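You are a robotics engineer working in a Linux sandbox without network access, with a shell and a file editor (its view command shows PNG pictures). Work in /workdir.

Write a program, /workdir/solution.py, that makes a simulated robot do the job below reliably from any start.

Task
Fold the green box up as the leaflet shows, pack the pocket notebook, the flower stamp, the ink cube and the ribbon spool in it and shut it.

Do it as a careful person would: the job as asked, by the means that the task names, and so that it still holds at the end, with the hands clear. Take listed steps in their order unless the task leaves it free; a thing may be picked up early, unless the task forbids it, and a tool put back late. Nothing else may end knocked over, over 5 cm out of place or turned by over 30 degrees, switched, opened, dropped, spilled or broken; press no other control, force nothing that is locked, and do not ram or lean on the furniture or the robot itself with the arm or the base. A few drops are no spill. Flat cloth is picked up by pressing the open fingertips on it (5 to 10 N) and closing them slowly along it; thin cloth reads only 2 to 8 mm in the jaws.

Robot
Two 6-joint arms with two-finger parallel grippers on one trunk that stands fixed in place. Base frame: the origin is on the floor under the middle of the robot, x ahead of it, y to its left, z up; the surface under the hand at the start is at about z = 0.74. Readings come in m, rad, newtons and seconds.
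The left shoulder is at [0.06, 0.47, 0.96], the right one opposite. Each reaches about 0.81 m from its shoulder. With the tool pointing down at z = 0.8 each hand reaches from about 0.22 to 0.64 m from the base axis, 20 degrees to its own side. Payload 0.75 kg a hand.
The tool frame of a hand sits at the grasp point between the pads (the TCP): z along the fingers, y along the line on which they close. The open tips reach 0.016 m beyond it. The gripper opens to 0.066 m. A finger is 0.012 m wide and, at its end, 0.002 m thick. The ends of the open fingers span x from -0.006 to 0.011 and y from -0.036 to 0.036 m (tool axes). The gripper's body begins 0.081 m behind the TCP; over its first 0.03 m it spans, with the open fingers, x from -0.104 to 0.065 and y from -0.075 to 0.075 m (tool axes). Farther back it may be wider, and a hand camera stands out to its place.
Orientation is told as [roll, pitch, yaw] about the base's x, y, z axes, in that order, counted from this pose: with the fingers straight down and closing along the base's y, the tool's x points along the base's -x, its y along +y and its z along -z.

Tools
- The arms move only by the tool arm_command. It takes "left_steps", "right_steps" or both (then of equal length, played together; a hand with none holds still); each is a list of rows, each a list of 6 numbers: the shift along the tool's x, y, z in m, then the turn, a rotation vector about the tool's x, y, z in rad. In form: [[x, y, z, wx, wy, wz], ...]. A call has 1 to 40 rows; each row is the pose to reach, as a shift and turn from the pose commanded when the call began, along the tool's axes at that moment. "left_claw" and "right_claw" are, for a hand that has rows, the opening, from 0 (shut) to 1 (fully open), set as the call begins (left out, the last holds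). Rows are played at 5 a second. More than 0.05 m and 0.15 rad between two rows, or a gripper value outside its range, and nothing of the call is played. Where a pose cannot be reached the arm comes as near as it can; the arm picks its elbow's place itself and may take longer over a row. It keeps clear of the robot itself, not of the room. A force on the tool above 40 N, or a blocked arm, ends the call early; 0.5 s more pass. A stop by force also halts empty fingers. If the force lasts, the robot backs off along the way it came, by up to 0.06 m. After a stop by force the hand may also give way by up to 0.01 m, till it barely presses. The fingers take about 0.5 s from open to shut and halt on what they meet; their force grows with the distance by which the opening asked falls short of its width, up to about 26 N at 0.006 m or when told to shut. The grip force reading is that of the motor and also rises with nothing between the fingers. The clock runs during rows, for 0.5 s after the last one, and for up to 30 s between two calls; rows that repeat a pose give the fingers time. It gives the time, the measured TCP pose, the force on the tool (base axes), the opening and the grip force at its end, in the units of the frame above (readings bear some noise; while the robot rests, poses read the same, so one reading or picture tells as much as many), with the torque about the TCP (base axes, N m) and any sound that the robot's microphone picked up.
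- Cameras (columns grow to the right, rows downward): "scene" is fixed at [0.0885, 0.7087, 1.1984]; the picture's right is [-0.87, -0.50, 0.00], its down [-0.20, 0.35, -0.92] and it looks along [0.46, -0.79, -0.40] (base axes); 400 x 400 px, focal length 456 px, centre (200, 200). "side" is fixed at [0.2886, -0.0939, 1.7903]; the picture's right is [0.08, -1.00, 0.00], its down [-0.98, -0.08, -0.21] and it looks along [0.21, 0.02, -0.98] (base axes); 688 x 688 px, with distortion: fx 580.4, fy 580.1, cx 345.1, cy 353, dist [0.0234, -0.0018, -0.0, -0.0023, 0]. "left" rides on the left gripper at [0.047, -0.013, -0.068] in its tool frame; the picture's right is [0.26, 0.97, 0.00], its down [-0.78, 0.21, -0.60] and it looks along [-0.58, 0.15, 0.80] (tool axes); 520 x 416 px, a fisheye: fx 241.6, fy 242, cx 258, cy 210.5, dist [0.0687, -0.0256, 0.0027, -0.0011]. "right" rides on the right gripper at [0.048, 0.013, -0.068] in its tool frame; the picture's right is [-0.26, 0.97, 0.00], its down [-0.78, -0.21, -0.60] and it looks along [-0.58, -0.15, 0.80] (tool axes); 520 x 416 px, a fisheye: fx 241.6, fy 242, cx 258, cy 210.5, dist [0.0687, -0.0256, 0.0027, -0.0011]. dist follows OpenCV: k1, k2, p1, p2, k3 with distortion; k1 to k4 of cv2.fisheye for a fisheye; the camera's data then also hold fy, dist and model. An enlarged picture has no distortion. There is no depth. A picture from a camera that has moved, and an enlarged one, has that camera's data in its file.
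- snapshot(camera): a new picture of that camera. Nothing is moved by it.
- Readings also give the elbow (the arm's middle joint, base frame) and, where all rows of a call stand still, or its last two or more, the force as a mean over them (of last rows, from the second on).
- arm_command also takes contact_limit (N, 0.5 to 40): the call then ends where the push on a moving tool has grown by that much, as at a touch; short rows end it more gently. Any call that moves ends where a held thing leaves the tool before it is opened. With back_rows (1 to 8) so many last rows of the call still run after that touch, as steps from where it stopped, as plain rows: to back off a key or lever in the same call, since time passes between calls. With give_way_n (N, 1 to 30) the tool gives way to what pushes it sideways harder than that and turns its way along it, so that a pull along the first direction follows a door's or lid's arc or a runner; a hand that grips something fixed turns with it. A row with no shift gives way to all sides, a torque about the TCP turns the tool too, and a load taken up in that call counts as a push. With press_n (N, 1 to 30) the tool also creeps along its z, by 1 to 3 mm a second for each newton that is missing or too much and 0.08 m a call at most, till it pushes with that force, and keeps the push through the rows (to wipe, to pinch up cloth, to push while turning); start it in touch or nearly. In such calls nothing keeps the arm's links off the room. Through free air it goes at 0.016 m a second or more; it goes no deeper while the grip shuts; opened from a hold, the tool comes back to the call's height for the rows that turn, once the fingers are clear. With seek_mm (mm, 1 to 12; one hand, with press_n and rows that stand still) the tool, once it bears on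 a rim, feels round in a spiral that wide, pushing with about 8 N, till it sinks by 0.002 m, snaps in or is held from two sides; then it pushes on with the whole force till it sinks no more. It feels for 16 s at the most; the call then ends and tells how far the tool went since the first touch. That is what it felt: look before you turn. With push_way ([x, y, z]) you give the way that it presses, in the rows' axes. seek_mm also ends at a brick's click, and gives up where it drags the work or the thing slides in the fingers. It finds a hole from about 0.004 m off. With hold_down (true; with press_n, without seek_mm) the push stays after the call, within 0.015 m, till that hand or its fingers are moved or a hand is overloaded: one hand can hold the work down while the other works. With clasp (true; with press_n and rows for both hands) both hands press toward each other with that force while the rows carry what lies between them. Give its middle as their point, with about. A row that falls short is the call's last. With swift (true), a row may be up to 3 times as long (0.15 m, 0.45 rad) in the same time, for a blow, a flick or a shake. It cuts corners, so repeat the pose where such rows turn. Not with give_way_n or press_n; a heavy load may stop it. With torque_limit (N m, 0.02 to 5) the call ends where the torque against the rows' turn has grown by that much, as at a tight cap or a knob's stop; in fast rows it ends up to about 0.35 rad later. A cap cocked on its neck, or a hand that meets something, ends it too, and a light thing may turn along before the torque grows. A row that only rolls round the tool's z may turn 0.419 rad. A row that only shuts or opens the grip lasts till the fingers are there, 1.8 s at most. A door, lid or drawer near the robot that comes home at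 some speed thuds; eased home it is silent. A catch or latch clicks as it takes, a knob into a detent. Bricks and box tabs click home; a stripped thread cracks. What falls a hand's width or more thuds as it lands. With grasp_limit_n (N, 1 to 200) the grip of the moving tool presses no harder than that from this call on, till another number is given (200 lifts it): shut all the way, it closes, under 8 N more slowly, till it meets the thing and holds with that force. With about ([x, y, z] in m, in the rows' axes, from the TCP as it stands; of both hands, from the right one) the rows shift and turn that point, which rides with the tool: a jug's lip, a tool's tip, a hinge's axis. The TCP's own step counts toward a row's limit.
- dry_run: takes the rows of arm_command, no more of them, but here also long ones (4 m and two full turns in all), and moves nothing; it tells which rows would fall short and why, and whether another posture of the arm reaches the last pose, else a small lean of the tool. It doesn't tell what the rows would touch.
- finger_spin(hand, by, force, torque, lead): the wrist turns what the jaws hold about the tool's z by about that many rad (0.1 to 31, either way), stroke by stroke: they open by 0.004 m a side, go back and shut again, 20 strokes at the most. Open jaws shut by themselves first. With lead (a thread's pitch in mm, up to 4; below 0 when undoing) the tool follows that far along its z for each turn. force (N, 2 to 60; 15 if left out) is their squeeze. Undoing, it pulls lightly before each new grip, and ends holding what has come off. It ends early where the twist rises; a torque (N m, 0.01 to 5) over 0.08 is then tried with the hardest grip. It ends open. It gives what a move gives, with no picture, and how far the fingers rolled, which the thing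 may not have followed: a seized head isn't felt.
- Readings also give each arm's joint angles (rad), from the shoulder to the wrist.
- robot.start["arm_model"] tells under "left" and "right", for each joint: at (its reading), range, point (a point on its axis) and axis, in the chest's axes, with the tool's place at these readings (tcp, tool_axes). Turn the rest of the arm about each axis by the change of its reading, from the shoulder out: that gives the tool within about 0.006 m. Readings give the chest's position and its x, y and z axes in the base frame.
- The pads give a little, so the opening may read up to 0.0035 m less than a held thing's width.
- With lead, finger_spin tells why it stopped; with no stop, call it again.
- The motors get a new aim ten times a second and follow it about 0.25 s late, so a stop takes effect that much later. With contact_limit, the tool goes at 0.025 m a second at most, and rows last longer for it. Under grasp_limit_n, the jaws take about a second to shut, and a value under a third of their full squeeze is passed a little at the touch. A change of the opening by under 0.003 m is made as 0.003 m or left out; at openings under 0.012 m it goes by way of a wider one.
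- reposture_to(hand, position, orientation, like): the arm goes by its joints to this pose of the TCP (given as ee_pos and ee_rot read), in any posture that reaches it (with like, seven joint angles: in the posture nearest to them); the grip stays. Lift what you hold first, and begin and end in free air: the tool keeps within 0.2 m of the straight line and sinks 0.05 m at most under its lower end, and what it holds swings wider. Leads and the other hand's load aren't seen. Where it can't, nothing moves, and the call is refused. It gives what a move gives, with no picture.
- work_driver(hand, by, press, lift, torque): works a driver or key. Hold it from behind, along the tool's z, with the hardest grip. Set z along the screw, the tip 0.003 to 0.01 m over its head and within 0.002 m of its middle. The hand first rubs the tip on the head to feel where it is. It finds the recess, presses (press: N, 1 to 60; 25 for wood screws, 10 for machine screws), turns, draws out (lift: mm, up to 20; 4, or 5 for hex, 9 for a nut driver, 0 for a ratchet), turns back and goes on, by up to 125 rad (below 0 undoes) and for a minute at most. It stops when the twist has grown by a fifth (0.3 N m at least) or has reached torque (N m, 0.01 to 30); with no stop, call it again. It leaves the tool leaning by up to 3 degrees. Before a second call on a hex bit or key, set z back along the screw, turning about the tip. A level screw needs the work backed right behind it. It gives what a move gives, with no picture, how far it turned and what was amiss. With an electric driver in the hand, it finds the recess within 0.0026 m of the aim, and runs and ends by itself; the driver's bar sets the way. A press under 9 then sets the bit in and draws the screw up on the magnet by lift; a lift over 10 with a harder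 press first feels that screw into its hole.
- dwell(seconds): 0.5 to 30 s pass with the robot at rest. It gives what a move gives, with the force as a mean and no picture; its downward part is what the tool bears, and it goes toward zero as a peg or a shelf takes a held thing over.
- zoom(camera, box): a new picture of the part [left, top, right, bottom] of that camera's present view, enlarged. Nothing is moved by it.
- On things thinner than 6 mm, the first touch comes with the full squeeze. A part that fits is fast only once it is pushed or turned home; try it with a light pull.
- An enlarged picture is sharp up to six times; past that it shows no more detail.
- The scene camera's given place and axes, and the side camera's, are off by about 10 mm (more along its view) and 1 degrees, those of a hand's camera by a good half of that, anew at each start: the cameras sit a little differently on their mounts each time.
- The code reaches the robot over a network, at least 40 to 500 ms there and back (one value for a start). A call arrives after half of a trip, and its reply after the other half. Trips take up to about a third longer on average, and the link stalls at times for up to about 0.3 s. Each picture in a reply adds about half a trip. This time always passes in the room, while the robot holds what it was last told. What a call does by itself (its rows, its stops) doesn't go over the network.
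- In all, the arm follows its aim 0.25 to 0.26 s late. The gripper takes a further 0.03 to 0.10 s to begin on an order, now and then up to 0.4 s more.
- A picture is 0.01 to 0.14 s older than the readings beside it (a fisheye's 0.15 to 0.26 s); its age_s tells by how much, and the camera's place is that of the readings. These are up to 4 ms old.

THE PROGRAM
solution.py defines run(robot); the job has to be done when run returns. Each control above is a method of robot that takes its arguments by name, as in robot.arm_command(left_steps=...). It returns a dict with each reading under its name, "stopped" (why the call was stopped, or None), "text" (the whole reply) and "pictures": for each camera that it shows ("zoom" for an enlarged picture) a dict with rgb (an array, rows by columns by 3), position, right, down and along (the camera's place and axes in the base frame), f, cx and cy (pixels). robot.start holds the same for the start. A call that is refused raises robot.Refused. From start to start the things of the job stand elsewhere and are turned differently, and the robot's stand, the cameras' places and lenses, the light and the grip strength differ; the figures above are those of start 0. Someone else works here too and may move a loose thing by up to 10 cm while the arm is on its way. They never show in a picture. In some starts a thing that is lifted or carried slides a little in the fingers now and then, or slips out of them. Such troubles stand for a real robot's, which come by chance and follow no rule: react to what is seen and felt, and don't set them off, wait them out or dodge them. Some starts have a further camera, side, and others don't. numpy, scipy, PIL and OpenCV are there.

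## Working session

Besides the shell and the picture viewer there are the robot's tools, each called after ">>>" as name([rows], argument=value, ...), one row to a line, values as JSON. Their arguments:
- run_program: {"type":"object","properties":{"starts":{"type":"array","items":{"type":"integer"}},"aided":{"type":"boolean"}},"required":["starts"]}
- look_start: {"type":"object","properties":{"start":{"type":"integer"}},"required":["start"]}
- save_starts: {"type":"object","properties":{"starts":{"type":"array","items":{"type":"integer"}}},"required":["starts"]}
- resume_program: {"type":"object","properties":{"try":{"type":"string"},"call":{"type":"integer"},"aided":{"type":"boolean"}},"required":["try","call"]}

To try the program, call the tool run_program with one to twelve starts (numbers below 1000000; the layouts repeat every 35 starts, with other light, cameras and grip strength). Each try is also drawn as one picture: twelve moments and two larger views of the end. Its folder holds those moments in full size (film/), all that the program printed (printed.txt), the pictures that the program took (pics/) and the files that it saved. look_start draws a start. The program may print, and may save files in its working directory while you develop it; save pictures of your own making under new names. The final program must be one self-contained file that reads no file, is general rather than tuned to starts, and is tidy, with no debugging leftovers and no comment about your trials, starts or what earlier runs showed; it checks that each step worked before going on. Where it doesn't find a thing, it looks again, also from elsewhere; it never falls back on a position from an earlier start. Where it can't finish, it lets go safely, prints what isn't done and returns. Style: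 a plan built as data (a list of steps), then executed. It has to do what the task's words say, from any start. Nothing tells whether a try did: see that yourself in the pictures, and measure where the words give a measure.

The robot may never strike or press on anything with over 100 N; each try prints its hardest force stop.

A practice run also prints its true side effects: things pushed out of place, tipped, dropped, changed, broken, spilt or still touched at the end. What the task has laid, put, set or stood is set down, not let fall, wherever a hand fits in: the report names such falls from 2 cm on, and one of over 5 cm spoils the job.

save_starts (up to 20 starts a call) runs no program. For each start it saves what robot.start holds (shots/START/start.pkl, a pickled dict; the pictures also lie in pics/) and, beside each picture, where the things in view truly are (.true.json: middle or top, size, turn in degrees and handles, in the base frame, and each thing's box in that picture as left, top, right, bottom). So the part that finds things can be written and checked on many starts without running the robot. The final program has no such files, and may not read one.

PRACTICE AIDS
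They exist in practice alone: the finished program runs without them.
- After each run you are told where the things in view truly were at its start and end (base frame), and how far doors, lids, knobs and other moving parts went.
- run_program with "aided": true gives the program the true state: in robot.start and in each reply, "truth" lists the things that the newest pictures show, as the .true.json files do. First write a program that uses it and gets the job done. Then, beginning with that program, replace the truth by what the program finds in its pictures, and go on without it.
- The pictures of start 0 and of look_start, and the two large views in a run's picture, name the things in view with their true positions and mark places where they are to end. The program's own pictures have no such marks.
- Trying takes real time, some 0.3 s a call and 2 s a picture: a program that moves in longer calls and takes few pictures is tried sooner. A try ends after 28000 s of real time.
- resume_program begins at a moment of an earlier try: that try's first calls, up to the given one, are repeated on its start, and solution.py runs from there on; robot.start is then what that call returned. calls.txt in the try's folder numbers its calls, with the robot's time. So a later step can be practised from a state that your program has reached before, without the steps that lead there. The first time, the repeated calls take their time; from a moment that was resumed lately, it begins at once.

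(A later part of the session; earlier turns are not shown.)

```bash
cd /workdir && cat src/a_core.py src/b_box.py
```

```text
"""Folds the mailer box as its leaflet shows, packs the four things and shuts the lid.

Lengths are in mm and angles in degrees, except joint angles (rad) and what goes to the robot.
"""
import copy
import itertools
import re
from collections import namedtuple
from contextlib import suppress

import cv2
import numpy as np
from numpy.lib.stride_tricks import sliding_window_view
from scipy.linalg import block_diag
from scipy.ndimage import gaussian_filter1d, map_coordinates
from scipy.spatial.transform import Rotation


class Trouble(Exception):
    """A step did not do what it should."""


# ---------------------------------------------------------------- geometry

X, Y, Z = np.eye(3)


def sin(angle):
    return np.sin(np.radians(angle))


def cos(angle):
    return np.cos(np.radians(angle))


def unit(v):
    return v / (np.linalg.norm(v, axis=-1, keepdims=True) + 1e-12)


def pose(place, axes=np.eye(3)):
    T = np.zeros(np.shape(place)[:-1] + (4, 4))
    T[..., :3, :3], T[..., :3, 3], T[..., 3, 3] = axes, place, 1
    return T


def shift(x, y, z):
    return pose(np.array([x, y, z], float))


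def about(axis, rad):
    """Rotation matrices about the x, y or z axis (0, 1, 2)."""
    i, j = (axis + 1) % 3, (axis + 2) % 3
    R = np.zeros(np.shape(rad) + (3, 3))
    R[..., axis, axis] = 1
    R[..., i, i] = R[..., j, j] = np.cos(rad)
    R[..., j, i] = np.sin(rad)
    R[..., i, j] = -R[..., j, i]
    return R


def turn(axis, angle):
    return pose(np.zeros(3), about(axis, np.radians(angle)))


def nudge(x):
    """The pose of a shift and a rotation vector."""
    return pose(x[:3], Rotation.from_rotvec(x[3:]).as_matrix())


def apart(A, B):
    """The shift and rotation vector that lead from A to B, in A's axes."""
    D = inverse(A) @ B
    return np.r_[D[:3, 3], Rotation.from_matrix(D[:3, :3]).as_rotvec()]


def inverse(T):
    return pose(-T[:3, :3].T @ T[:3, 3], T[:3, :3].T)


def carry(T, points):
    return np.asarray(points, float) @ T[:3, :3].T + T[:3, 3]


def raised(T, height):
    return shift(0, 0, height) @ T


def heading(T):
    return np.degrees(np.arctan2(T[1, 0], T[0, 0]))


def wrap(angle, period=360):
    return (angle + period / 2) % period - period / 2


def parts(A, B, step, swing):
    d = apart(A, B)
    return max(1, int(np.ceil(max(np.linalg.norm(d[:3]) / step, np.degrees(np.linalg.norm(d[3:])) / swing))))


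def line(A, B, count):
    d = apart(A, B)
    return [A @ nudge(d * (i + 1) / count) for i in range(count)]


# ---------------------------------------------------------------- arms

DOWN = np.diag([-1.0, 1, -1, 1])
TIP = np.array([3.5, 0, 16])
OPEN = 66.0
UPPER, BEND, FOREARM, WRIST = np.hypot(60, 300), np.arctan2(60, 300), 300.0, 199.7
LOW = np.array([-3.054, -1.815, 0.035, -3.054, -1.8326, -3.054])
HIGH = np.array([3.054, 1.2217, 3.1067, 3.054, 2.199, 3.054])
LINK_MASS = np.array([0.79, 0.32, 0.41, 0.12, 0.6])
SOFT = np.array([8, 4, 4, 23, 9, 20]) * 1e-3
SAG = np.array([0, 2.7, 1.3, 23, 9, 20]) * 1e-3
STICK = np.array([1.2, 1.0, 7, 2.7, 3.3, 2.2]) * 1e-3
STICK_LOADED = np.array([0, 1.7, 0, 0, 0, 0]) * 1e-3
FINGER_BALLS = np.array([(0, 2, -5, 5), (-1, 6, -21, 10), (-3, 10, -38, 16), (-3, 14, -58, 22), (-3, 15, -82, 24)])
BODY_BALLS = np.array([(9, y, -110, 27) for y in (-58, -30, 0, 30, 58)]
                      + [(-3, 0, -134, 36), (-3, 0, -176, 32), (-3, 0, -216, 42), (-88, 0, -108, 33),
                         (-58, 0, -126, 26), (57, 13, -92, 18), (39, 13, -104, 14)])
FINGERS = 2 * len(FINGER_BALLS)


def tool_reading(reply, name):
    axes = Rotation.from_euler("xyz", reply[name + "_ee_rot"]).as_matrix()
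    return pose(1000 * np.array(reply[name + "_ee_pos"]), axes) @ DOWN


def camera_pose(picture):
    axes = np.stack([picture[name] for name in ("right", "down", "along")], 1)
    return pose(1000 * np.array(picture["position"]), Rotation.from_matrix(axes).as_matrix())


class Hand:
    """One arm. Its poses are those of the point between the fingertips' ends."""

    def __init__(self, name, reply):
        self.name = name
        self.sign = 1 if name == "right" else -1
        self.shoulder = np.array([60.0, -470 * self.sign, 960])
        self.offsets, self.base, self.tip = np.zeros(6), np.eye(4), pose(TIP)
        self.load = None
        self.take(reply)
        self.mount = self.given_mount = inverse(self.reading) @ camera_pose(reply["pictures"][name])
        self.reset(self.read, self.reading)

    def take(self, reply):
        self.reading = tool_reading(reply, self.name)
        self.read = self.solve_as_read(self.reading)
        self.width = 1000 * reply[self.name + "_width"]
        self.squeeze = reply[self.name + "_gripper_force"]
        self.force = np.array(reply[self.name + "_force"])

    def reset(self, goal, sent):
        self.goal, self.sent = goal, sent
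        self.way, self.trim, self.push = np.zeros(6), np.zeros(6), np.zeros(3)

    def links(self, q):
        swing = about(2, self.sign * q[..., 0])
        fore = swing @ about(1, q[..., 1] + q[..., 2])
        roll = fore @ about(2, self.sign * q[..., 3])
        tool = roll @ about(1, q[..., 4]) @ about(2, self.sign * q[..., 5])
        elbow = self.shoulder + UPPER * (swing @ about(1, q[..., 1] + BEND))[..., 2]
        return swing, fore, roll, tool, elbow, elbow + FOREARM * fore[..., 2]

    def as_read(self, q):
        *_, tool, _, wrist = self.links(q)
        return pose(wrist + WRIST * tool[..., 2], tool)

    def solve_as_read(self, T):
        d = T[..., :3, 3] - WRIST * T[..., :3, 2] - self.shoulder
        c = np.clip(((d * d).sum(-1) - UPPER ** 2 - FOREARM ** 2) / (2 * UPPER * FOREARM), -1, 1)
        elbow, swing = np.arccos(c), np.arctan2(d[..., 1], d[..., 0])
        up = (np.arctan2(np.hypot(d[..., 0], d[..., 1]), d[..., 2])
              - np.arctan2(FOREARM * np.sin(elbow), UPPER + FOREARM * c))
        M = np.swapaxes(about(2, swing) @ about(1, up + elbow), -1, -2) @ T[..., :3, :3]
        return np.stack([self.sign * swing, up - BEND, elbow + BEND,
                         self.sign * np.arctan2(M[..., 1, 2], M[..., 0, 2]), np.arccos(np.clip(M[..., 2, 2], -1, 1)),
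                         self.sign * np.arctan2(M[..., 2, 1], -M[..., 2, 0])], -1)

    def at(self, q=None):
        return self.base @ self.as_read((self.read if q is None else q) + self.offsets) @ self.tip

    def camera(self, q):
        return self.base @ self.as_read(q + self.offsets) @ self.mount

    def solve(self, T):
        return self.solve_as_read(inverse(self.base) @ T @ inverse(self.tip)) - self.offsets

    @staticmethod
    def margin(q):
        """How far the postures along a path keep from limits, a stretched elbow and a straight wrist."""
        room = np.minimum(np.minimum(q - LOW, HIGH - q).min(-1), np.minimum(q[..., 4] - 0.2, 0.7 * (q[..., 2] - 0.5)))
        jumps = np.abs(np.diff(q, axis=-2)).max(axis=(-1, -2), initial=0) > 2.5
        return np.where(jumps, -1, room.min(-1))

    def mechanics(self, q):
        """The joint torques of the arm's weight (N m) and the fingertip's motion per joint (m/rad)."""
        swing, fore, roll, tool, elbow, wrist = self.links(q)
        axes = np.array([self.sign * Z, swing[:, 1], swing[:, 1], self.sign * fore[:, 2], roll[:, 1],
                         self.sign * tool[:, 2]])
        pivots = np.array([self.shoulder, self.shoulder, elbow, wrist, wrist, wrist])
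        masses = np.array([0.32 * self.shoulder + 0.68 * elbow, 0.65 * elbow + 0.35 * wrist,
                           0.15 * elbow + 0.85 * wrist, wrist + tool @ [0, 0, 46], wrist + tool @ [-25, 0, 100]])
        levers = (np.cross(masses - pivots[:, None], -Z) * axes[:, None]).sum(-1) / 1000
        weight = (9.81 * LINK_MASS * levers * (np.arange(1, 6) >= np.arange(6)[:, None])).sum(1)
        return weight, np.cross(axes, wrist + (WRIST + TIP[2]) * tool[:, 2] - pivots) / 1000

    def give(self, along):
        """By how many mm the fingertips give way to each newton along a direction."""
        return 1000 * SOFT @ (self.mechanics(self.goal)[1] @ along) ** 2

    def bearing(self, q):
        """The command under which the arm's weight leaves it at q."""
        return self.as_read(q - SAG * self.mechanics(q)[0])

    def aim(self, q, push):
        """The command that brings the soft joints to q, against weight and friction, pushing with push."""
        weight, motion = self.mechanics(q)
        self.way, self.goal = np.clip(self.way + (q - self.goal) / 0.003, -1, 1), q
        friction = (STICK + STICK_LOADED * np.abs(weight - motion @ push)) * self.way
        return self.as_read(q - SAG * weight + friction + self.trim + SOFT * (motion @ push))

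    def balls(self, q, width):
        """Spheres that enclose the fingers, the gripper and the forearm: centres and radii."""
        own = np.concatenate([FINGER_BALLS * [1, side, 1, 1] + [0, side * width / 2, 0, 0] for side in (-1, 1)]
                             + [BODY_BALLS * [1, self.sign, 1, 1]])
        T = self.at(q)
        *_, elbow, wrist = self.links(q + self.offsets)
        share = np.linspace(0.17, 1, 6)[:, None]
        centres = [own[:, :3] @ np.swapaxes(T[..., :3, :3], -1, -2) + T[..., None, :3, 3],
                   wrist[..., None, :] * (1 - share) + elbow[..., None, :] * share]
        return np.concatenate(centres, -2), np.r_[own[:, 3], [45] * 6]


class Rig:
    """Moves the two arms."""

    def __init__(self, robot):
        self.robot, self.clicks = robot, 0
        self.hands = self.left, self.right = [Hand(name, robot.start) for name in ("left", "right")]

    def other(self, hand):
        return self.left if hand is self.right else self.right

    def call(self, control, **arguments):
        try:
            reply = getattr(self.robot, control)(**arguments)
        except self.robot.Refused as refusal:
            raise Trouble(f"{control} was refused: {refusal}")
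        self.clicks += sum(row.count("click") for row in reply["text"].splitlines() if row.startswith("heard"))
        if "left_ee_pos" in reply:
            for hand in self.hands:
                hand.take(reply)
        return reply

    def wait(self, seconds):
        self.call("dwell", seconds=seconds)

    def anchor(self, hand, q=None):
        """Gives the arm an absolute command, from which later rows are counted."""
        q = hand.goal if q is None else q
        T = hand.bearing(q)
        self.call("reposture_to", hand=hand.name, position=(T[:3, 3] / 1000).tolist(),
                  orientation=Rotation.from_matrix((T @ DOWN)[:3, :3]).as_euler("xyz").tolist())
        hand.reset(q, T)

    def play(self, postures, pushes=None, widths=None, **options):
        """Plays equally long lists of postures; a new push sets in over the first three."""
        first = {hand: hand.push for hand in postures}
        for hand, push in (pushes or {}).items():
            hand.push = np.array(push, float)
        for hand, width in (widths or {}).items():
            options[hand.name + "_claw"] = float(np.clip(width / OPEN, 0, 1))
        count = len(next(iter(postures.values())))
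        shares = np.minimum(1, np.arange(1, count + 1) / min(count, 3))
        rows = [{hand: hand.aim(postures[hand][i], first[hand] + share * (hand.push - first[hand])) for hand in postures}
                for i, share in enumerate(shares)]
        for _ in range(count + 4):
            rows = self.send(self.subdivide(rows), options)
            if not rows:
                return
        raise Trouble("the arm keeps stopping")

    @staticmethod
    def subdivide(rows):
        fine = [{hand: hand.sent for hand in rows[0]}]
        for row in rows:
            pieces = max(parts(fine[-1][hand], T, 48, 8.4) for hand, T in row.items())
            fine += [dict(zip(row, poses)) for poses in zip(*[line(fine[-1][hand], T, pieces) for hand, T in row.items()])]
        return fine[1:]

    def send(self, rows, options):
        """Plays as many rows as one call takes and returns those still to play."""
        steps = {hand.name + "_steps": [(apart(hand.sent, row[hand]) / [1e3, 1e3, 1e3, 1, 1, 1]).tolist()
                                        for row in rows[:40]] for hand in rows[0]}
        reply = self.call("arm_command", **steps, **options)
        stopped = reply["stopped"] or "out of reach" in reply["text"] and "fell short of its goal"
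        if not stopped:
            for hand, T in rows[:40][-1].items():
                hand.sent = T
            return rows[40:]
        held, row = {hand: hand.sent for hand in self.hands}, re.search(r"row (\d+)", stopped)
        for hand in self.hands:
            hand.sent = hand.bearing(hand.read)
        if row and "left the tool" in stopped and not any(hand.load for hand in self.hands):
            return [{**held, **poses} for poses in rows[min(int(row[1]), len(rows)) - 1:]]
        for hand in self.hands:
            hand.reset(hand.read, hand.sent)
        raise Trouble("the arm " + re.split(r";| \(the", stopped)[0])

    def move_both(self, paths, pushes=None, widths=None, step=12, swing=4, hold=0, **options):
        """Takes each hand along straight lines through its poses, at step mm and swing degrees a row."""
        postures = {hand: [] for hand in paths}
        last = {hand: hand.at(hand.goal) for hand in paths}
        for poses in zip(*paths.values()):
            count = max(parts(last[hand], T, step, swing) for hand, T in zip(paths, poses))
            for hand, T in zip(paths, poses):
                postures[hand] += list(hand.solve(np.array(line(last[hand], T, count))))
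                last[hand] = T
        for hand in paths:
            postures[hand] += postures[hand][-1:] * hold
            if hand.margin(np.array([hand.goal] + postures[hand])[1:]) < -0.06:
                raise Trouble(f"the {hand.name} arm cannot follow its path")
        self.play(postures, pushes, widths, **options)

    def move(self, hand, *poses, push=None, width=None, **options):
        self.move_both({hand: poses}, None if push is None else {hand: push},
                       None if width is None else {hand: width}, **options)

    def stay(self, hand, rows, **options):
        self.move(hand, hand.at(hand.goal), hold=rows - 1, **options)

    def keep_still(self, hand):
        """Takes away the lead against friction, under which a waiting arm would creep on."""
        hand.way, hand.trim = np.zeros(6), np.zeros(6)
        self.stay(hand, 1)

    @staticmethod
    def gripping(hand, low, high):
        return low < hand.width < high

    @staticmethod
    def miss(hand):
        """The way from the fingertips to their goal."""
        return (hand.at(hand.goal) - hand.at())[:3, 3]

    @staticmethod
    def correct(hand):
        """Learns from the readings how much the next commands must lead."""
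        miss = hand.goal - hand.read
        hand.way = np.where(np.abs(miss) > 0.002, np.sign(miss), hand.way)
        hand.trim = np.clip(hand.trim + 0.7 * miss * (np.abs(miss) > 0.001), -2 * SOFT - 0.03, 2 * SOFT + 0.03)

    def settle(self, hand, tries=3, within=1.2):
        for _ in range(tries):
            if np.linalg.norm(self.miss(hand)) < within:
                break
            self.correct(hand)
            self.stay(hand, 2)

    def ease(self, hand, *poses, **options):
        """A move that takes all push off the hand."""
        hand.trim = np.zeros(6)
        self.move(hand, *poses, push=np.zeros(3), **options)


# ---------------------------------------------------------------- the box

CARD = 3.0
Panel = namedtuple("Panel", "parent hinge outward outline")
Block = namedtuple("Block", "name frame low high")


def symmetric(*half):
    return [*half, *[(-x, y) for x, y in reversed(half)]]


def both_sides(name, parent, hinge, outward, outline):
    """A panel on the right of the blank and its mirror image on the left."""
    mirror = np.array([-1, 1])
    return {name.format("right"): Panel(parent.format("right"), hinge, outward, np.array(outline)),
            name.format("left"): Panel(parent.format("left"), hinge * mirror, outward * mirror,
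                                       np.array(outline)[::-1] * mirror)}


def across(name, parent, y, *half):
    return {name: Panel(parent, (0, y), (0, np.sign(y)), np.array(symmetric(*half)))}


# Outlines and creases as they lie in the flat blank: origin in the middle of the base, y toward the lid.
PANELS = {
    "base": Panel(None, (0, 0), (0, 1), np.array(symmetric((86.5, -81.6), (86.5, 81.6)))),
    **both_sides("{} side", "base", (86.5, 0), (1, 0), [(86.5, -78.3), (133.5, -78.3), (133.5, 78.3), (86.5, 78.3)]),
    **both_sides("{} front ear", "{} side", (110.8, -78.3), (0, -1),
                 [(89.8, -137.8), (121.3, -137.8), (131.8, -118), (131.8, -78.3), (89.8, -78.3)]),
    **both_sides("{} back ear", "{} side", (110.8, 78.3), (0, 1),
                 [(89.8, 78.3), (131.8, 78.3), (131.8, 113), (121.3, 132.5), (89.8, 132.5)]),
    **across("front wall", "base", -81.6, (88, -128.6), (88, -81.6)),
    **across("wall top", "front wall", -128.6, (83.5, -135.2), (83.5, -128.6)),
    **across("inner wall", "wall top", -135.2, (30, -180), (32, -182.8), (63, -182.8), (65, -180), (80.7, -180),
             (83.5, -135.2)),
    **across("back wall", "base", 81.6, (86.5, 81.6), (86.5, 128.6)),
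    **across("lid", "back wall", 128.6, (82.1, 128.6), (82.1, 281.7)),
    **both_sides("{} lid wing", "lid", (82.1, 205), (1, 0),
                 [(82.1, 135), (89.5, 136.7), (97.3, 141.5), (105.4, 150.2), (113.5, 163), (121.3, 178),
                  (121.3, 260), (82.1, 275.3)]),
    **across("lid flap", "lid", 281.7, (77, 281.7), (65.7, 320.5)),
}
INSIDE = np.array([(-77, -64), (77, -64), (77, 75), (-77, 75)], float)
FRONT_WALLS, LID = ["front wall", "wall top", "inner wall"], ["back wall", "lid"]
DOUBLED = {"wall top": 81, "inner wall": 98}
CREASED = [name for name in PANELS if name != "base"]
# A crease's frame has x along the crease, y out along the unfolded panel and z out of the inner face.
CREASE = {name: pose(np.r_[p.hinge, 0], np.stack([np.cross([*p.outward, 0], Z), [*p.outward, 0], Z], 1))
          for name, p in PANELS.items()}
OUTLINE = {name: carry(inverse(CREASE[name]), np.c_[p.outline, np.zeros(len(p.outline))]) for name, p in PANELS.items()}
LENGTH = {name: outline[:, 1].max() for name, outline in OUTLINE.items()}
BREADTH = {name: np.ptp(outline[:, 0]) for name, outline in OUTLINE.items()}


def full_height(name, spots, margin=12):
    """Those of the spots along a crease at which its panel has its whole length."""
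    edge = OUTLINE[name][OUTLINE[name][:, 1] > LENGTH[name] - 1, 0]
    return [spot for spot in spots if edge.min() + margin <= spot <= edge.max() - margin]


class Box:
    """Where the box stands and how far each crease is folded."""

    def __init__(self, place):
        self.place = place
        self.angle = dict.fromkeys(PANELS, 0.0)

    def folded(self, angles):
        box = Box(self.place)
        box.angle = {**self.angle, **angles}
        return box

    def pressed(self):
        """The box as it is when a finger holds its lid down on the table."""
        return self.folded({"back wall": 0, "lid": 0})

    def moved(self, place):
        box = Box(place)
        box.angle = dict(self.angle)
        return box

    def near(self, place, way, rad):
        return np.abs(apart(self.place, place) / np.repeat([way, rad], 3)).max() < 1

    def side(self):
        """1 if the lid lies to the robot's left, -1 if to its right."""
        return 1 if self.place[1, 1] > 0 else -1

    def crease(self, name):
        parent = PANELS[name].parent
        return self.place if parent is None else self.panel(parent) @ inverse(CREASE[parent]) @ CREASE[name]

    def panel(self, name):
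        return self.crease(name) @ turn(0, self.angle[name])

    def blocks(self):
        return [Block(name, self.panel(name), outline.min(0) - Z * CARD / 2, outline.max(0) + Z * CARD / 2)
                for name, outline in OUTLINE.items()]
```

```bash
cd /workdir && cat src/d_plan.py src/i_run.py
```

```text
# ---------------------------------------------------------------- choosing postures and paths

TRUNK = [Block("platform", np.eye(4), np.array([-500, -700, 0]), np.array([190, 700, 835])),
         *[Block("shoulder", shift(60, y, 960), np.array([-60, -60, -125]), np.array([60, 60, 45])) for y in (-470, 470)]]
LEANS = (-25, -15, -8, 0, 8, 15, 25)
Choice = namedtuple("Choice", "score hand options postures")


def finger_shape():
    back = np.repeat(np.arange(0, 60, 1.0), 8)
    across_share, outer = np.resize(np.linspace(0, 1, 4), len(back)), np.resize([0] * 4 + [1] * 4, len(back))
    return np.stack([(1 - across_share) * (-4.75 - 0.35 * back) + across_share * (4.8 + 0.215 * back),
                     np.where(outer, 2.7 + 0.398 * back, 0.095 * back), -back], 1)


FINGER = finger_shape()
SHUT_FINGERS = np.r_[FINGER, FINGER * [1, -1, 1]]


def jaws(crease, along, lean, flip):
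    """Poses whose jaws close across a crease: the inner fingertip out from and above it, the hand rolled inward."""
    def at(out, up, roll=0, width=0):
        return (crease @ shift(along, out, up) @ turn(0, roll) @ turn(1, lean)
                @ shift(-4.8 * np.sign(lean), width / 2, 0) @ turn(0, 180) @ turn(2, 180 * flip))
    return at


def leaning(hand, place, lean, spin, bearing=0):
    """A downward pose at place whose fingers point away from the shoulder by lean."""
    d = place - hand.shoulder
    return pose(place) @ turn(2, np.degrees(np.arctan2(d[1], d[0])) + bearing) @ turn(1, -lean) @ DOWN @ turn(2, spin)


def touching(panel, name, along, out, axes, face=-1):
    """The pose in which shut fingers just touch a panel's outer face (or its inner one: face 1)."""
    T = pose(carry(panel, [along, out, 0]), axes[:3, :3])
    points = carry(inverse(panel) @ T, SHUT_FINGERS)
    over = (np.abs(points[:, 0]) < BREADTH[name] / 2) & (points[:, 1] < LENGTH[name])
    return pose(face * panel[:3, 2] * ((-face * points[over, 2]).max() + CARD / 2)) @ T


def block_gap(block, centres, radii):
    local = carry(inverse(block.frame), centres)
    return (np.linalg.norm(local - np.clip(local, block.low, block.high), axis=-1) - radii).min(-1)


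def ball_gap(a, b):
    (pa, ra), (pb, rb) = a, b
    square = (pa * pa).sum(-1)[..., None] + (pb * pb).sum(-1)[..., None, :] - 2 * pa @ np.swapaxes(pb, -1, -2)
    return (np.sqrt(np.maximum(square, 0)) - ra[:, None] - rb).min(axis=(-1, -2))


class Planner(Rig):
    """Keeps the arms off the room, the work and each other."""

    def __init__(self, robot):
        super().__init__(robot)
        self.table, self.box, self.leaflet, self.things = None, None, None, {}
        self.worst, self.ignored = 1.0, set()

    def in_box(self, name):
        return name in self.things and inset(INSIDE, corners_at(name, inverse(self.box.place) @ self.things[name])).min() > 0

    def assume(self, place):
        """Takes the box, with what is in it, to be at a place."""
        motion = place @ inverse(self.box.place)
        self.things.update({name: motion @ self.things[name] for name in filter(self.in_box, self.things)})
        self.box = self.box.moved(place)

    def obstacles(self, boxes=None):
        boxes = filter(None, [self.box]) if boxes is None else boxes
        return [*TRUNK, *filter(None, [self.leaflet]), *[block for box in boxes for block in box.blocks()],
                *[thing_block(name, place) for name, place in self.things.items() if name not in self.ignored]]

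    def clearance(self, hand, q, width, touch=None, boxes=None, other=True):
        """The free room round the hand in each posture. The fingers may touch the table and what touch names."""
        centres, radii = hand.balls(q, width)
        fingers, body = (centres[..., :FINGERS, :], radii[:FINGERS]), (centres[..., FINGERS:, :], radii[FINGERS:])
        low = (centres, radii) if touch is None else body
        room = (low[0][..., 2] - low[1]).min(-1) - TABLE
        for block in self.obstacles(boxes):
            room = np.minimum(room, block_gap(block, *body) + 8 * (block.name in PANELS))
            if touch is None:
                room = np.minimum(room, block_gap(block, *fingers))
            elif block.name not in touch:
                room = np.minimum(room, 2 * block_gap(block, *fingers) + 4 + 12 * (block.name in PANELS))
        if other:
            second = self.other(hand)
            room = np.minimum(room, ball_gap((centres, radii), second.balls(second.goal, second.width)))
        return room

    def choices(self, hands, path, width, touch, cost=None, boxes=None, stages=None, other=True, room=20, **options):
        """Rates path(hand, **options) for every mix of the options; the best comes first.

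        All poses of the path are held against the boxes, or each against its own of the stages.
        """
        mixes = [dict(zip(options, values)) for values in itertools.product(*options.values())]
        found = []
        for hand in hands if mixes else ():
            q = hand.solve(np.array([path(hand, **mix) for mix in mixes]))
            margin = hand.margin(q)
            fit = np.flatnonzero(margin > 0)
            if not len(fit):
                continue
            if stages:
                rooms = np.min([self.clearance(hand, q[fit, k], width, touch, [box], other)
                                for k, box in enumerate(stages)], 0)
            else:
                rooms = self.clearance(hand, q[fit], width, touch, boxes, other).min(-1)
            found += [Choice(min(margin[i] / 0.2, free / room, 1) - (cost(**mixes[i]) if cost else 0),
                             hand, mixes[i], q[i]) for i, free in zip(fit, rooms) if free > 0]
        if not found:
            raise Trouble("no posture reaches the work")
        return sorted(found, key=lambda choice: -choice.score)

    def choose(self, choices):
        self.worst = min(self.worst, choices[0].score)
        return choices[0]

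    def route(self, hand, q, width):
        """A path by the joints to posture q, lifted as far as it has to be."""
        lift = np.array([0, -1, 0, 0, 1, 0])

        def above(posture, height):
            steps = posture + np.arange(0, 0.9, 0.02)[:, None] * lift
            steps = np.clip(steps, LOW + 0.03, HIGH - 0.03)
            return steps[np.argmin(np.abs(hand.at(steps)[:, 2, 3] - height))]

        def rows(*stops):
            return np.concatenate([np.linspace(a, b, int(np.abs((b - a) * [1.2, 1.2, 1, 1, 1, 0.7]).max() / 0.08) + 2)[1:]
                                   for a, b in zip(stops, stops[1:])])

        routes = [rows(hand.goal, q)]
        for between, height in itertools.product(([], [self.rest(hand)]), (90, 130, 180, 240, 300)):
            routes.append(rows(hand.goal, *[above(p, TABLE + height) for p in (hand.goal, *between, q)], q))
        ends = self.clearance(hand, np.array([hand.goal, q]), width)
        lacks = []
        for postures in routes:
            gone = [np.linalg.norm(hand.at(postures)[:, :3, 3] - hand.at(end)[:3, 3], axis=1) for end in (hand.goal, q)]
            wanted = np.minimum(25, np.minimum(ends[0] + 0.15 * gone[0], ends[1] + 0.15 * gone[1]) - 2)
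            room = self.clearance(hand, postures, width)
            lacks.append((wanted - room).max() if (room > np.minimum(3, wanted - 3)).all() else np.inf)
            if lacks[-1] <= 0:
                break
        if min(lacks) == np.inf:
            raise Trouble(f"no free way for the {hand.name} hand")
        return list(routes[np.argmin(lacks)])

    def travel(self, hand, T, width=None):
        q = hand.solve(T) if np.ndim(T) == 2 else T
        hand.trim = np.zeros(6)
        self.play({hand: self.route(hand, q, max(hand.width, width or 0))}, {hand: np.zeros(3)},
                  None if width is None else {hand: width})

    @staticmethod
    def rest(hand):
        return np.array([-0.25, -0.25, 1.6, 0, 1.5, 0])

    def park(self, *hands):
        for hand in hands or self.hands:
            if np.abs(hand.goal - self.rest(hand)).max() > 0.02:
                self.travel(hand, self.rest(hand))
                self.anchor(hand)


# ---------------------------------------------------------------- the plan

Step = namedtuple("Step", "title action arguments watch done")
FAIR, GOOD, TRIES = 0.35, 0.55, 5


def stands(name, low, high=180):
    return lambda work: low <= work.box.angle[name] <= high


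def locked(work):
    angle = work.box.angle
    return 83 <= angle["front wall"] <= 97 and (work.clicks >= 2 or angle["wall top"] + angle["inner wall"] > 165)


def packed(name):
    """A thing that has come to lie off its slot is taken again if the fingers fit round it."""
    return lambda work: work.in_box(name) and (work.off_slot(name) < 11 or Rehearsal(work).rate("pack", [name]).worst < FAIR)


def shut(work):
    angle = work.box.angle
    return angle["back wall"] + angle["lid"] > 174 and angle["lid"] > 82


def crease_steps(name, goal, low, high):
    return [Step(f"lift the {name}", "stand_up", [name], [name], stands(name, 45)),
            Step(f"fold the {name}", "lay_over", [name, goal], CARRIED[name], stands(name, low, high))]


def ear_step(side, end, goal, low, high):
    name = f"{side} {end} ear"
    return Step(f"turn in the {name}", "turn_ear", [name, goal], [f"{side} side", name], stands(name, low, high))


SURVEY = Step("find the box and the things", "survey", [], None, lambda work: work.calibrated)
LOCK = Step("lock the inner wall", "roll_front", [], FRONT_WALLS, locked)


def plan(far, near):
    """The steps after the survey. Of two like panels the one far from the robot comes first, which makes room."""
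    return [
        Step("slide the blank to the middle", "centre", [], None, lambda work: work.box.near(next(work.stations()), 15, 0.09)),
        *crease_steps(f"{far} side", 94, 88, 101),
        *crease_steps(f"{near} side", 94, 88, 101),
        *[ear_step(side, "front", 85, 72, 97) for side in ("left", "right")],
        *[ear_step(side, "back", 92, 84, 100) for side in ("left", "right")],
        Step("lift the front wall", "lift_front", [], FRONT_WALLS,
             lambda work: sum(work.box.angle[name] for name in FRONT_WALLS) > 15),
        Step("raise the front wall", "raise_front", [], FRONT_WALLS, stands("front wall", 35)),
        LOCK,
        Step("fold the back wall up", "raise_back", [90], ["front wall", *LID], stands("back wall", 28)),
        Step("lay the lid back on the table", "lay_back", [], LID, lambda work: sum(map(work.box.angle.get, LID)) < 8),
        *crease_steps(f"{far} lid wing", 93, 90.5, 98),
        *crease_steps(f"{near} lid wing", 93, 90.5, 98),
        *crease_steps("lid flap", 82, 76, 86),
        Step("raise the lid again", "raise_back", [82], ["front wall", *LID], stands("back wall", 26)),
        *[Step(f"pack the {name}", "pack", [name], [], packed(name)) for name in THINGS],
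        Step("shut the lid", "shut_lid", [], LID, shut),
    ]


class Rehearsal(Packer):
    """Goes through a step in thought, to learn how well it fits and which things lie in its way."""

    def __init__(self, work, ignored=()):
        vars(self).update(copy.deepcopy({name: value for name, value in vars(work).items() if name not in ("robot", "cameras")}))
        self.worst, self.ignored, self.brushed = 1.0, set(ignored), set()
        for hand in self.hands:
            hand.goal = hand.read = self.rest(hand)

    def rate(self, action, arguments):
        try:
            getattr(self, action)(*arguments)
        except Trouble:
            self.worst = -1.0
        return self

    def play(self, postures, pushes=None, widths=None, **options):
        for hand, q in postures.items():
            balls = hand.balls(np.array(q), max(hand.width, (widths or {}).get(hand, 0)))
            self.brushed |= {name for name in self.ignored if block_gap(thing_block(name, self.things[name]), *balls).min() < 12}
            hand.goal = hand.read = q[-1]
            hand.width = (widths or {}).get(hand, hand.width)

    def in_the_way(self, name):
        self.brushed.add(name)

    def skip(self, *arguments, **options):
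        return 0

    call = anchor = look = read_box = box_views = check_box = see_thing = skip

    @staticmethod
    def gripping(hand, low, high):
        return True


class Worker(Packer):
    """Carries the plan out."""

    def stations(self):
        """Places for the box on the table and clear of the leaflet; the handiest come first."""
        def fits(place):
            return inset(self.table, carry(place, OUTLINE["base"])).min() > 5 and self.leaflet_gap(self.box.moved(place)) > 13

        side = self.box.side()
        spots = itertools.product(range(335, 490, 25), range(-200, 80, 30), (0, -12, 12, -24, 24))
        for x, y, yaw in sorted(spots, key=lambda s: abs(s[0] - 412) / 15 + abs(s[1] + 78) / 25 + abs(s[2]) / 5):
            place = shift(x, side * y, self.box.place[2, 3]) @ turn(2, 90 + side * (yaw - 90))
            yield from itertools.islice(filter(fits, (shift(-back, 0, 0) @ place for back in range(0, 25, 6))), 1)

    def loose(self):
        return [name for name in self.things if not self.in_box(name)]

    def clear(self, names):
        for name in sorted(names, key=lambda name: -abs(self.things[name][1, 3])):
            self.put_aside(name)

    def bring(self, place):
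        """Slides the box to a place, after putting aside what lies in its way."""
        self.clear(Rehearsal(self, self.loose()).rate("slide", [place]).brushed)
        self.slide(place)
        self.look()

    def centre(self):
        self.seek([name for name in THINGS if name not in self.things])
        self.bring(next(self.stations()))

    def make_room(self, step):
        """Moves the box and the loose things, if need be, till the hands fit well for a step.

        A thing to be packed that no grip suits at both ends of its way is first laid at a handier place.
        """
        own = [name for name in self.loose() if name in step.arguments]
        for _ in range(3):
            best = Rehearsal(self).rate(step.action, step.arguments)
            if best.worst >= FAIR:
                return
            best, others = (best.worst + 0.1, None, ()), set(self.loose()) - set(step.arguments)
            for place in [None, *itertools.islice(self.stations(), 130)]:
                trial = Rehearsal(self, others)
                if place is not None:
                    trial.assume(place)
                    trial.brush_past([trial.box], others)
                trial.rate(step.action, step.arguments)
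                if trial.worst > best[0] and (place is None or Rehearsal(self, self.loose()).rate("slide", [place]).worst > -1):
                    best = trial.worst, place, trial.brushed
                if best[0] >= GOOD:
                    break
            score, place, names = best
            if score < FAIR and own and Rehearsal(self).rate("put_aside", own).worst > score:
                place, names, own = None, own, []
            if place is None and not names:
                return
            self.clear(names)
            if place is not None:
                self.bring(place)

    def let_go(self):
        """Sets down what is held, opens the jaws and draws the hands back from the work."""
        for hand in sorted(self.hands, key=lambda hand: np.linalg.norm(hand.push)):
            hand.reset(hand.read, hand.sent)
            if hand.load and hand.width > 20:
                with suppress(Trouble):
                    self.move(hand, raised(hand.at(), TABLE + GRIP_HEIGHT - hand.at()[2, 3]), step=5, contact_limit=8)
            hand.load = None
            for step in (np.eye(4), shift(0, 0, -45)) if hand.at()[2, 3] < TABLE + 190 else ():
                with suppress(Trouble):
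                    self.move(hand, hand.at(hand.goal) @ step, width=min(hand.width + 7 * (hand.width > 1), OPEN), hold=2,
                              grasp_limit_n=200)
            with suppress(Trouble):
                self.anchor(hand)
        self.park()

    def perform(self, step):
        """Tries a step till it is done; tells whether it is."""
        troubled = False
        for tries_left in range(TRIES, -1, -1):
            try:
                if troubled:
                    self.let_go()
                    if self.calibrated:
                        self.look(step.watch or [])
                        self.seek([name for name in THINGS if name not in self.things])
                troubled = False
                if step.done(self) or not tries_left:
                    break
                if step.watch is not None:
                    self.make_room(step)
                getattr(self, step.action)(*step.arguments)
                if step.watch is not None:
                    self.look(step.watch)
            except Trouble as trouble:
                print(f"While trying to {step.title}: {trouble}.")
                troubled = True
        return not troubled and step.done(self)

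    def carry_out(self, steps):
        """Goes through the steps, and back to the lock if that springs open; returns those left undone."""
        index, relapses = 0, 0
        while index < len(steps) and relapses < 3 and self.perform(steps[index]):
            index += 1
            self.tabs_home = LOCK in steps[:index] and self.box.angle["front wall"] >= 80
            if LOCK in steps[:index] and not self.tabs_home:
                print("The front wall has sprung open.")
                index, relapses = steps.index(LOCK), relapses + 1
        with suppress(Trouble):
            self.let_go()
        return steps[index:]


def run(robot):
    work = Worker(robot)
    if work.carry_out([SURVEY]):
        undone = [SURVEY, *plan("right", "left")]
    else:
        undone = work.carry_out(plan(*("right", "left")[::work.box.side()]))
    print("Not done: " + ", ".join(step.title for step in undone) if undone else "The box is folded, packed and shut.")
```

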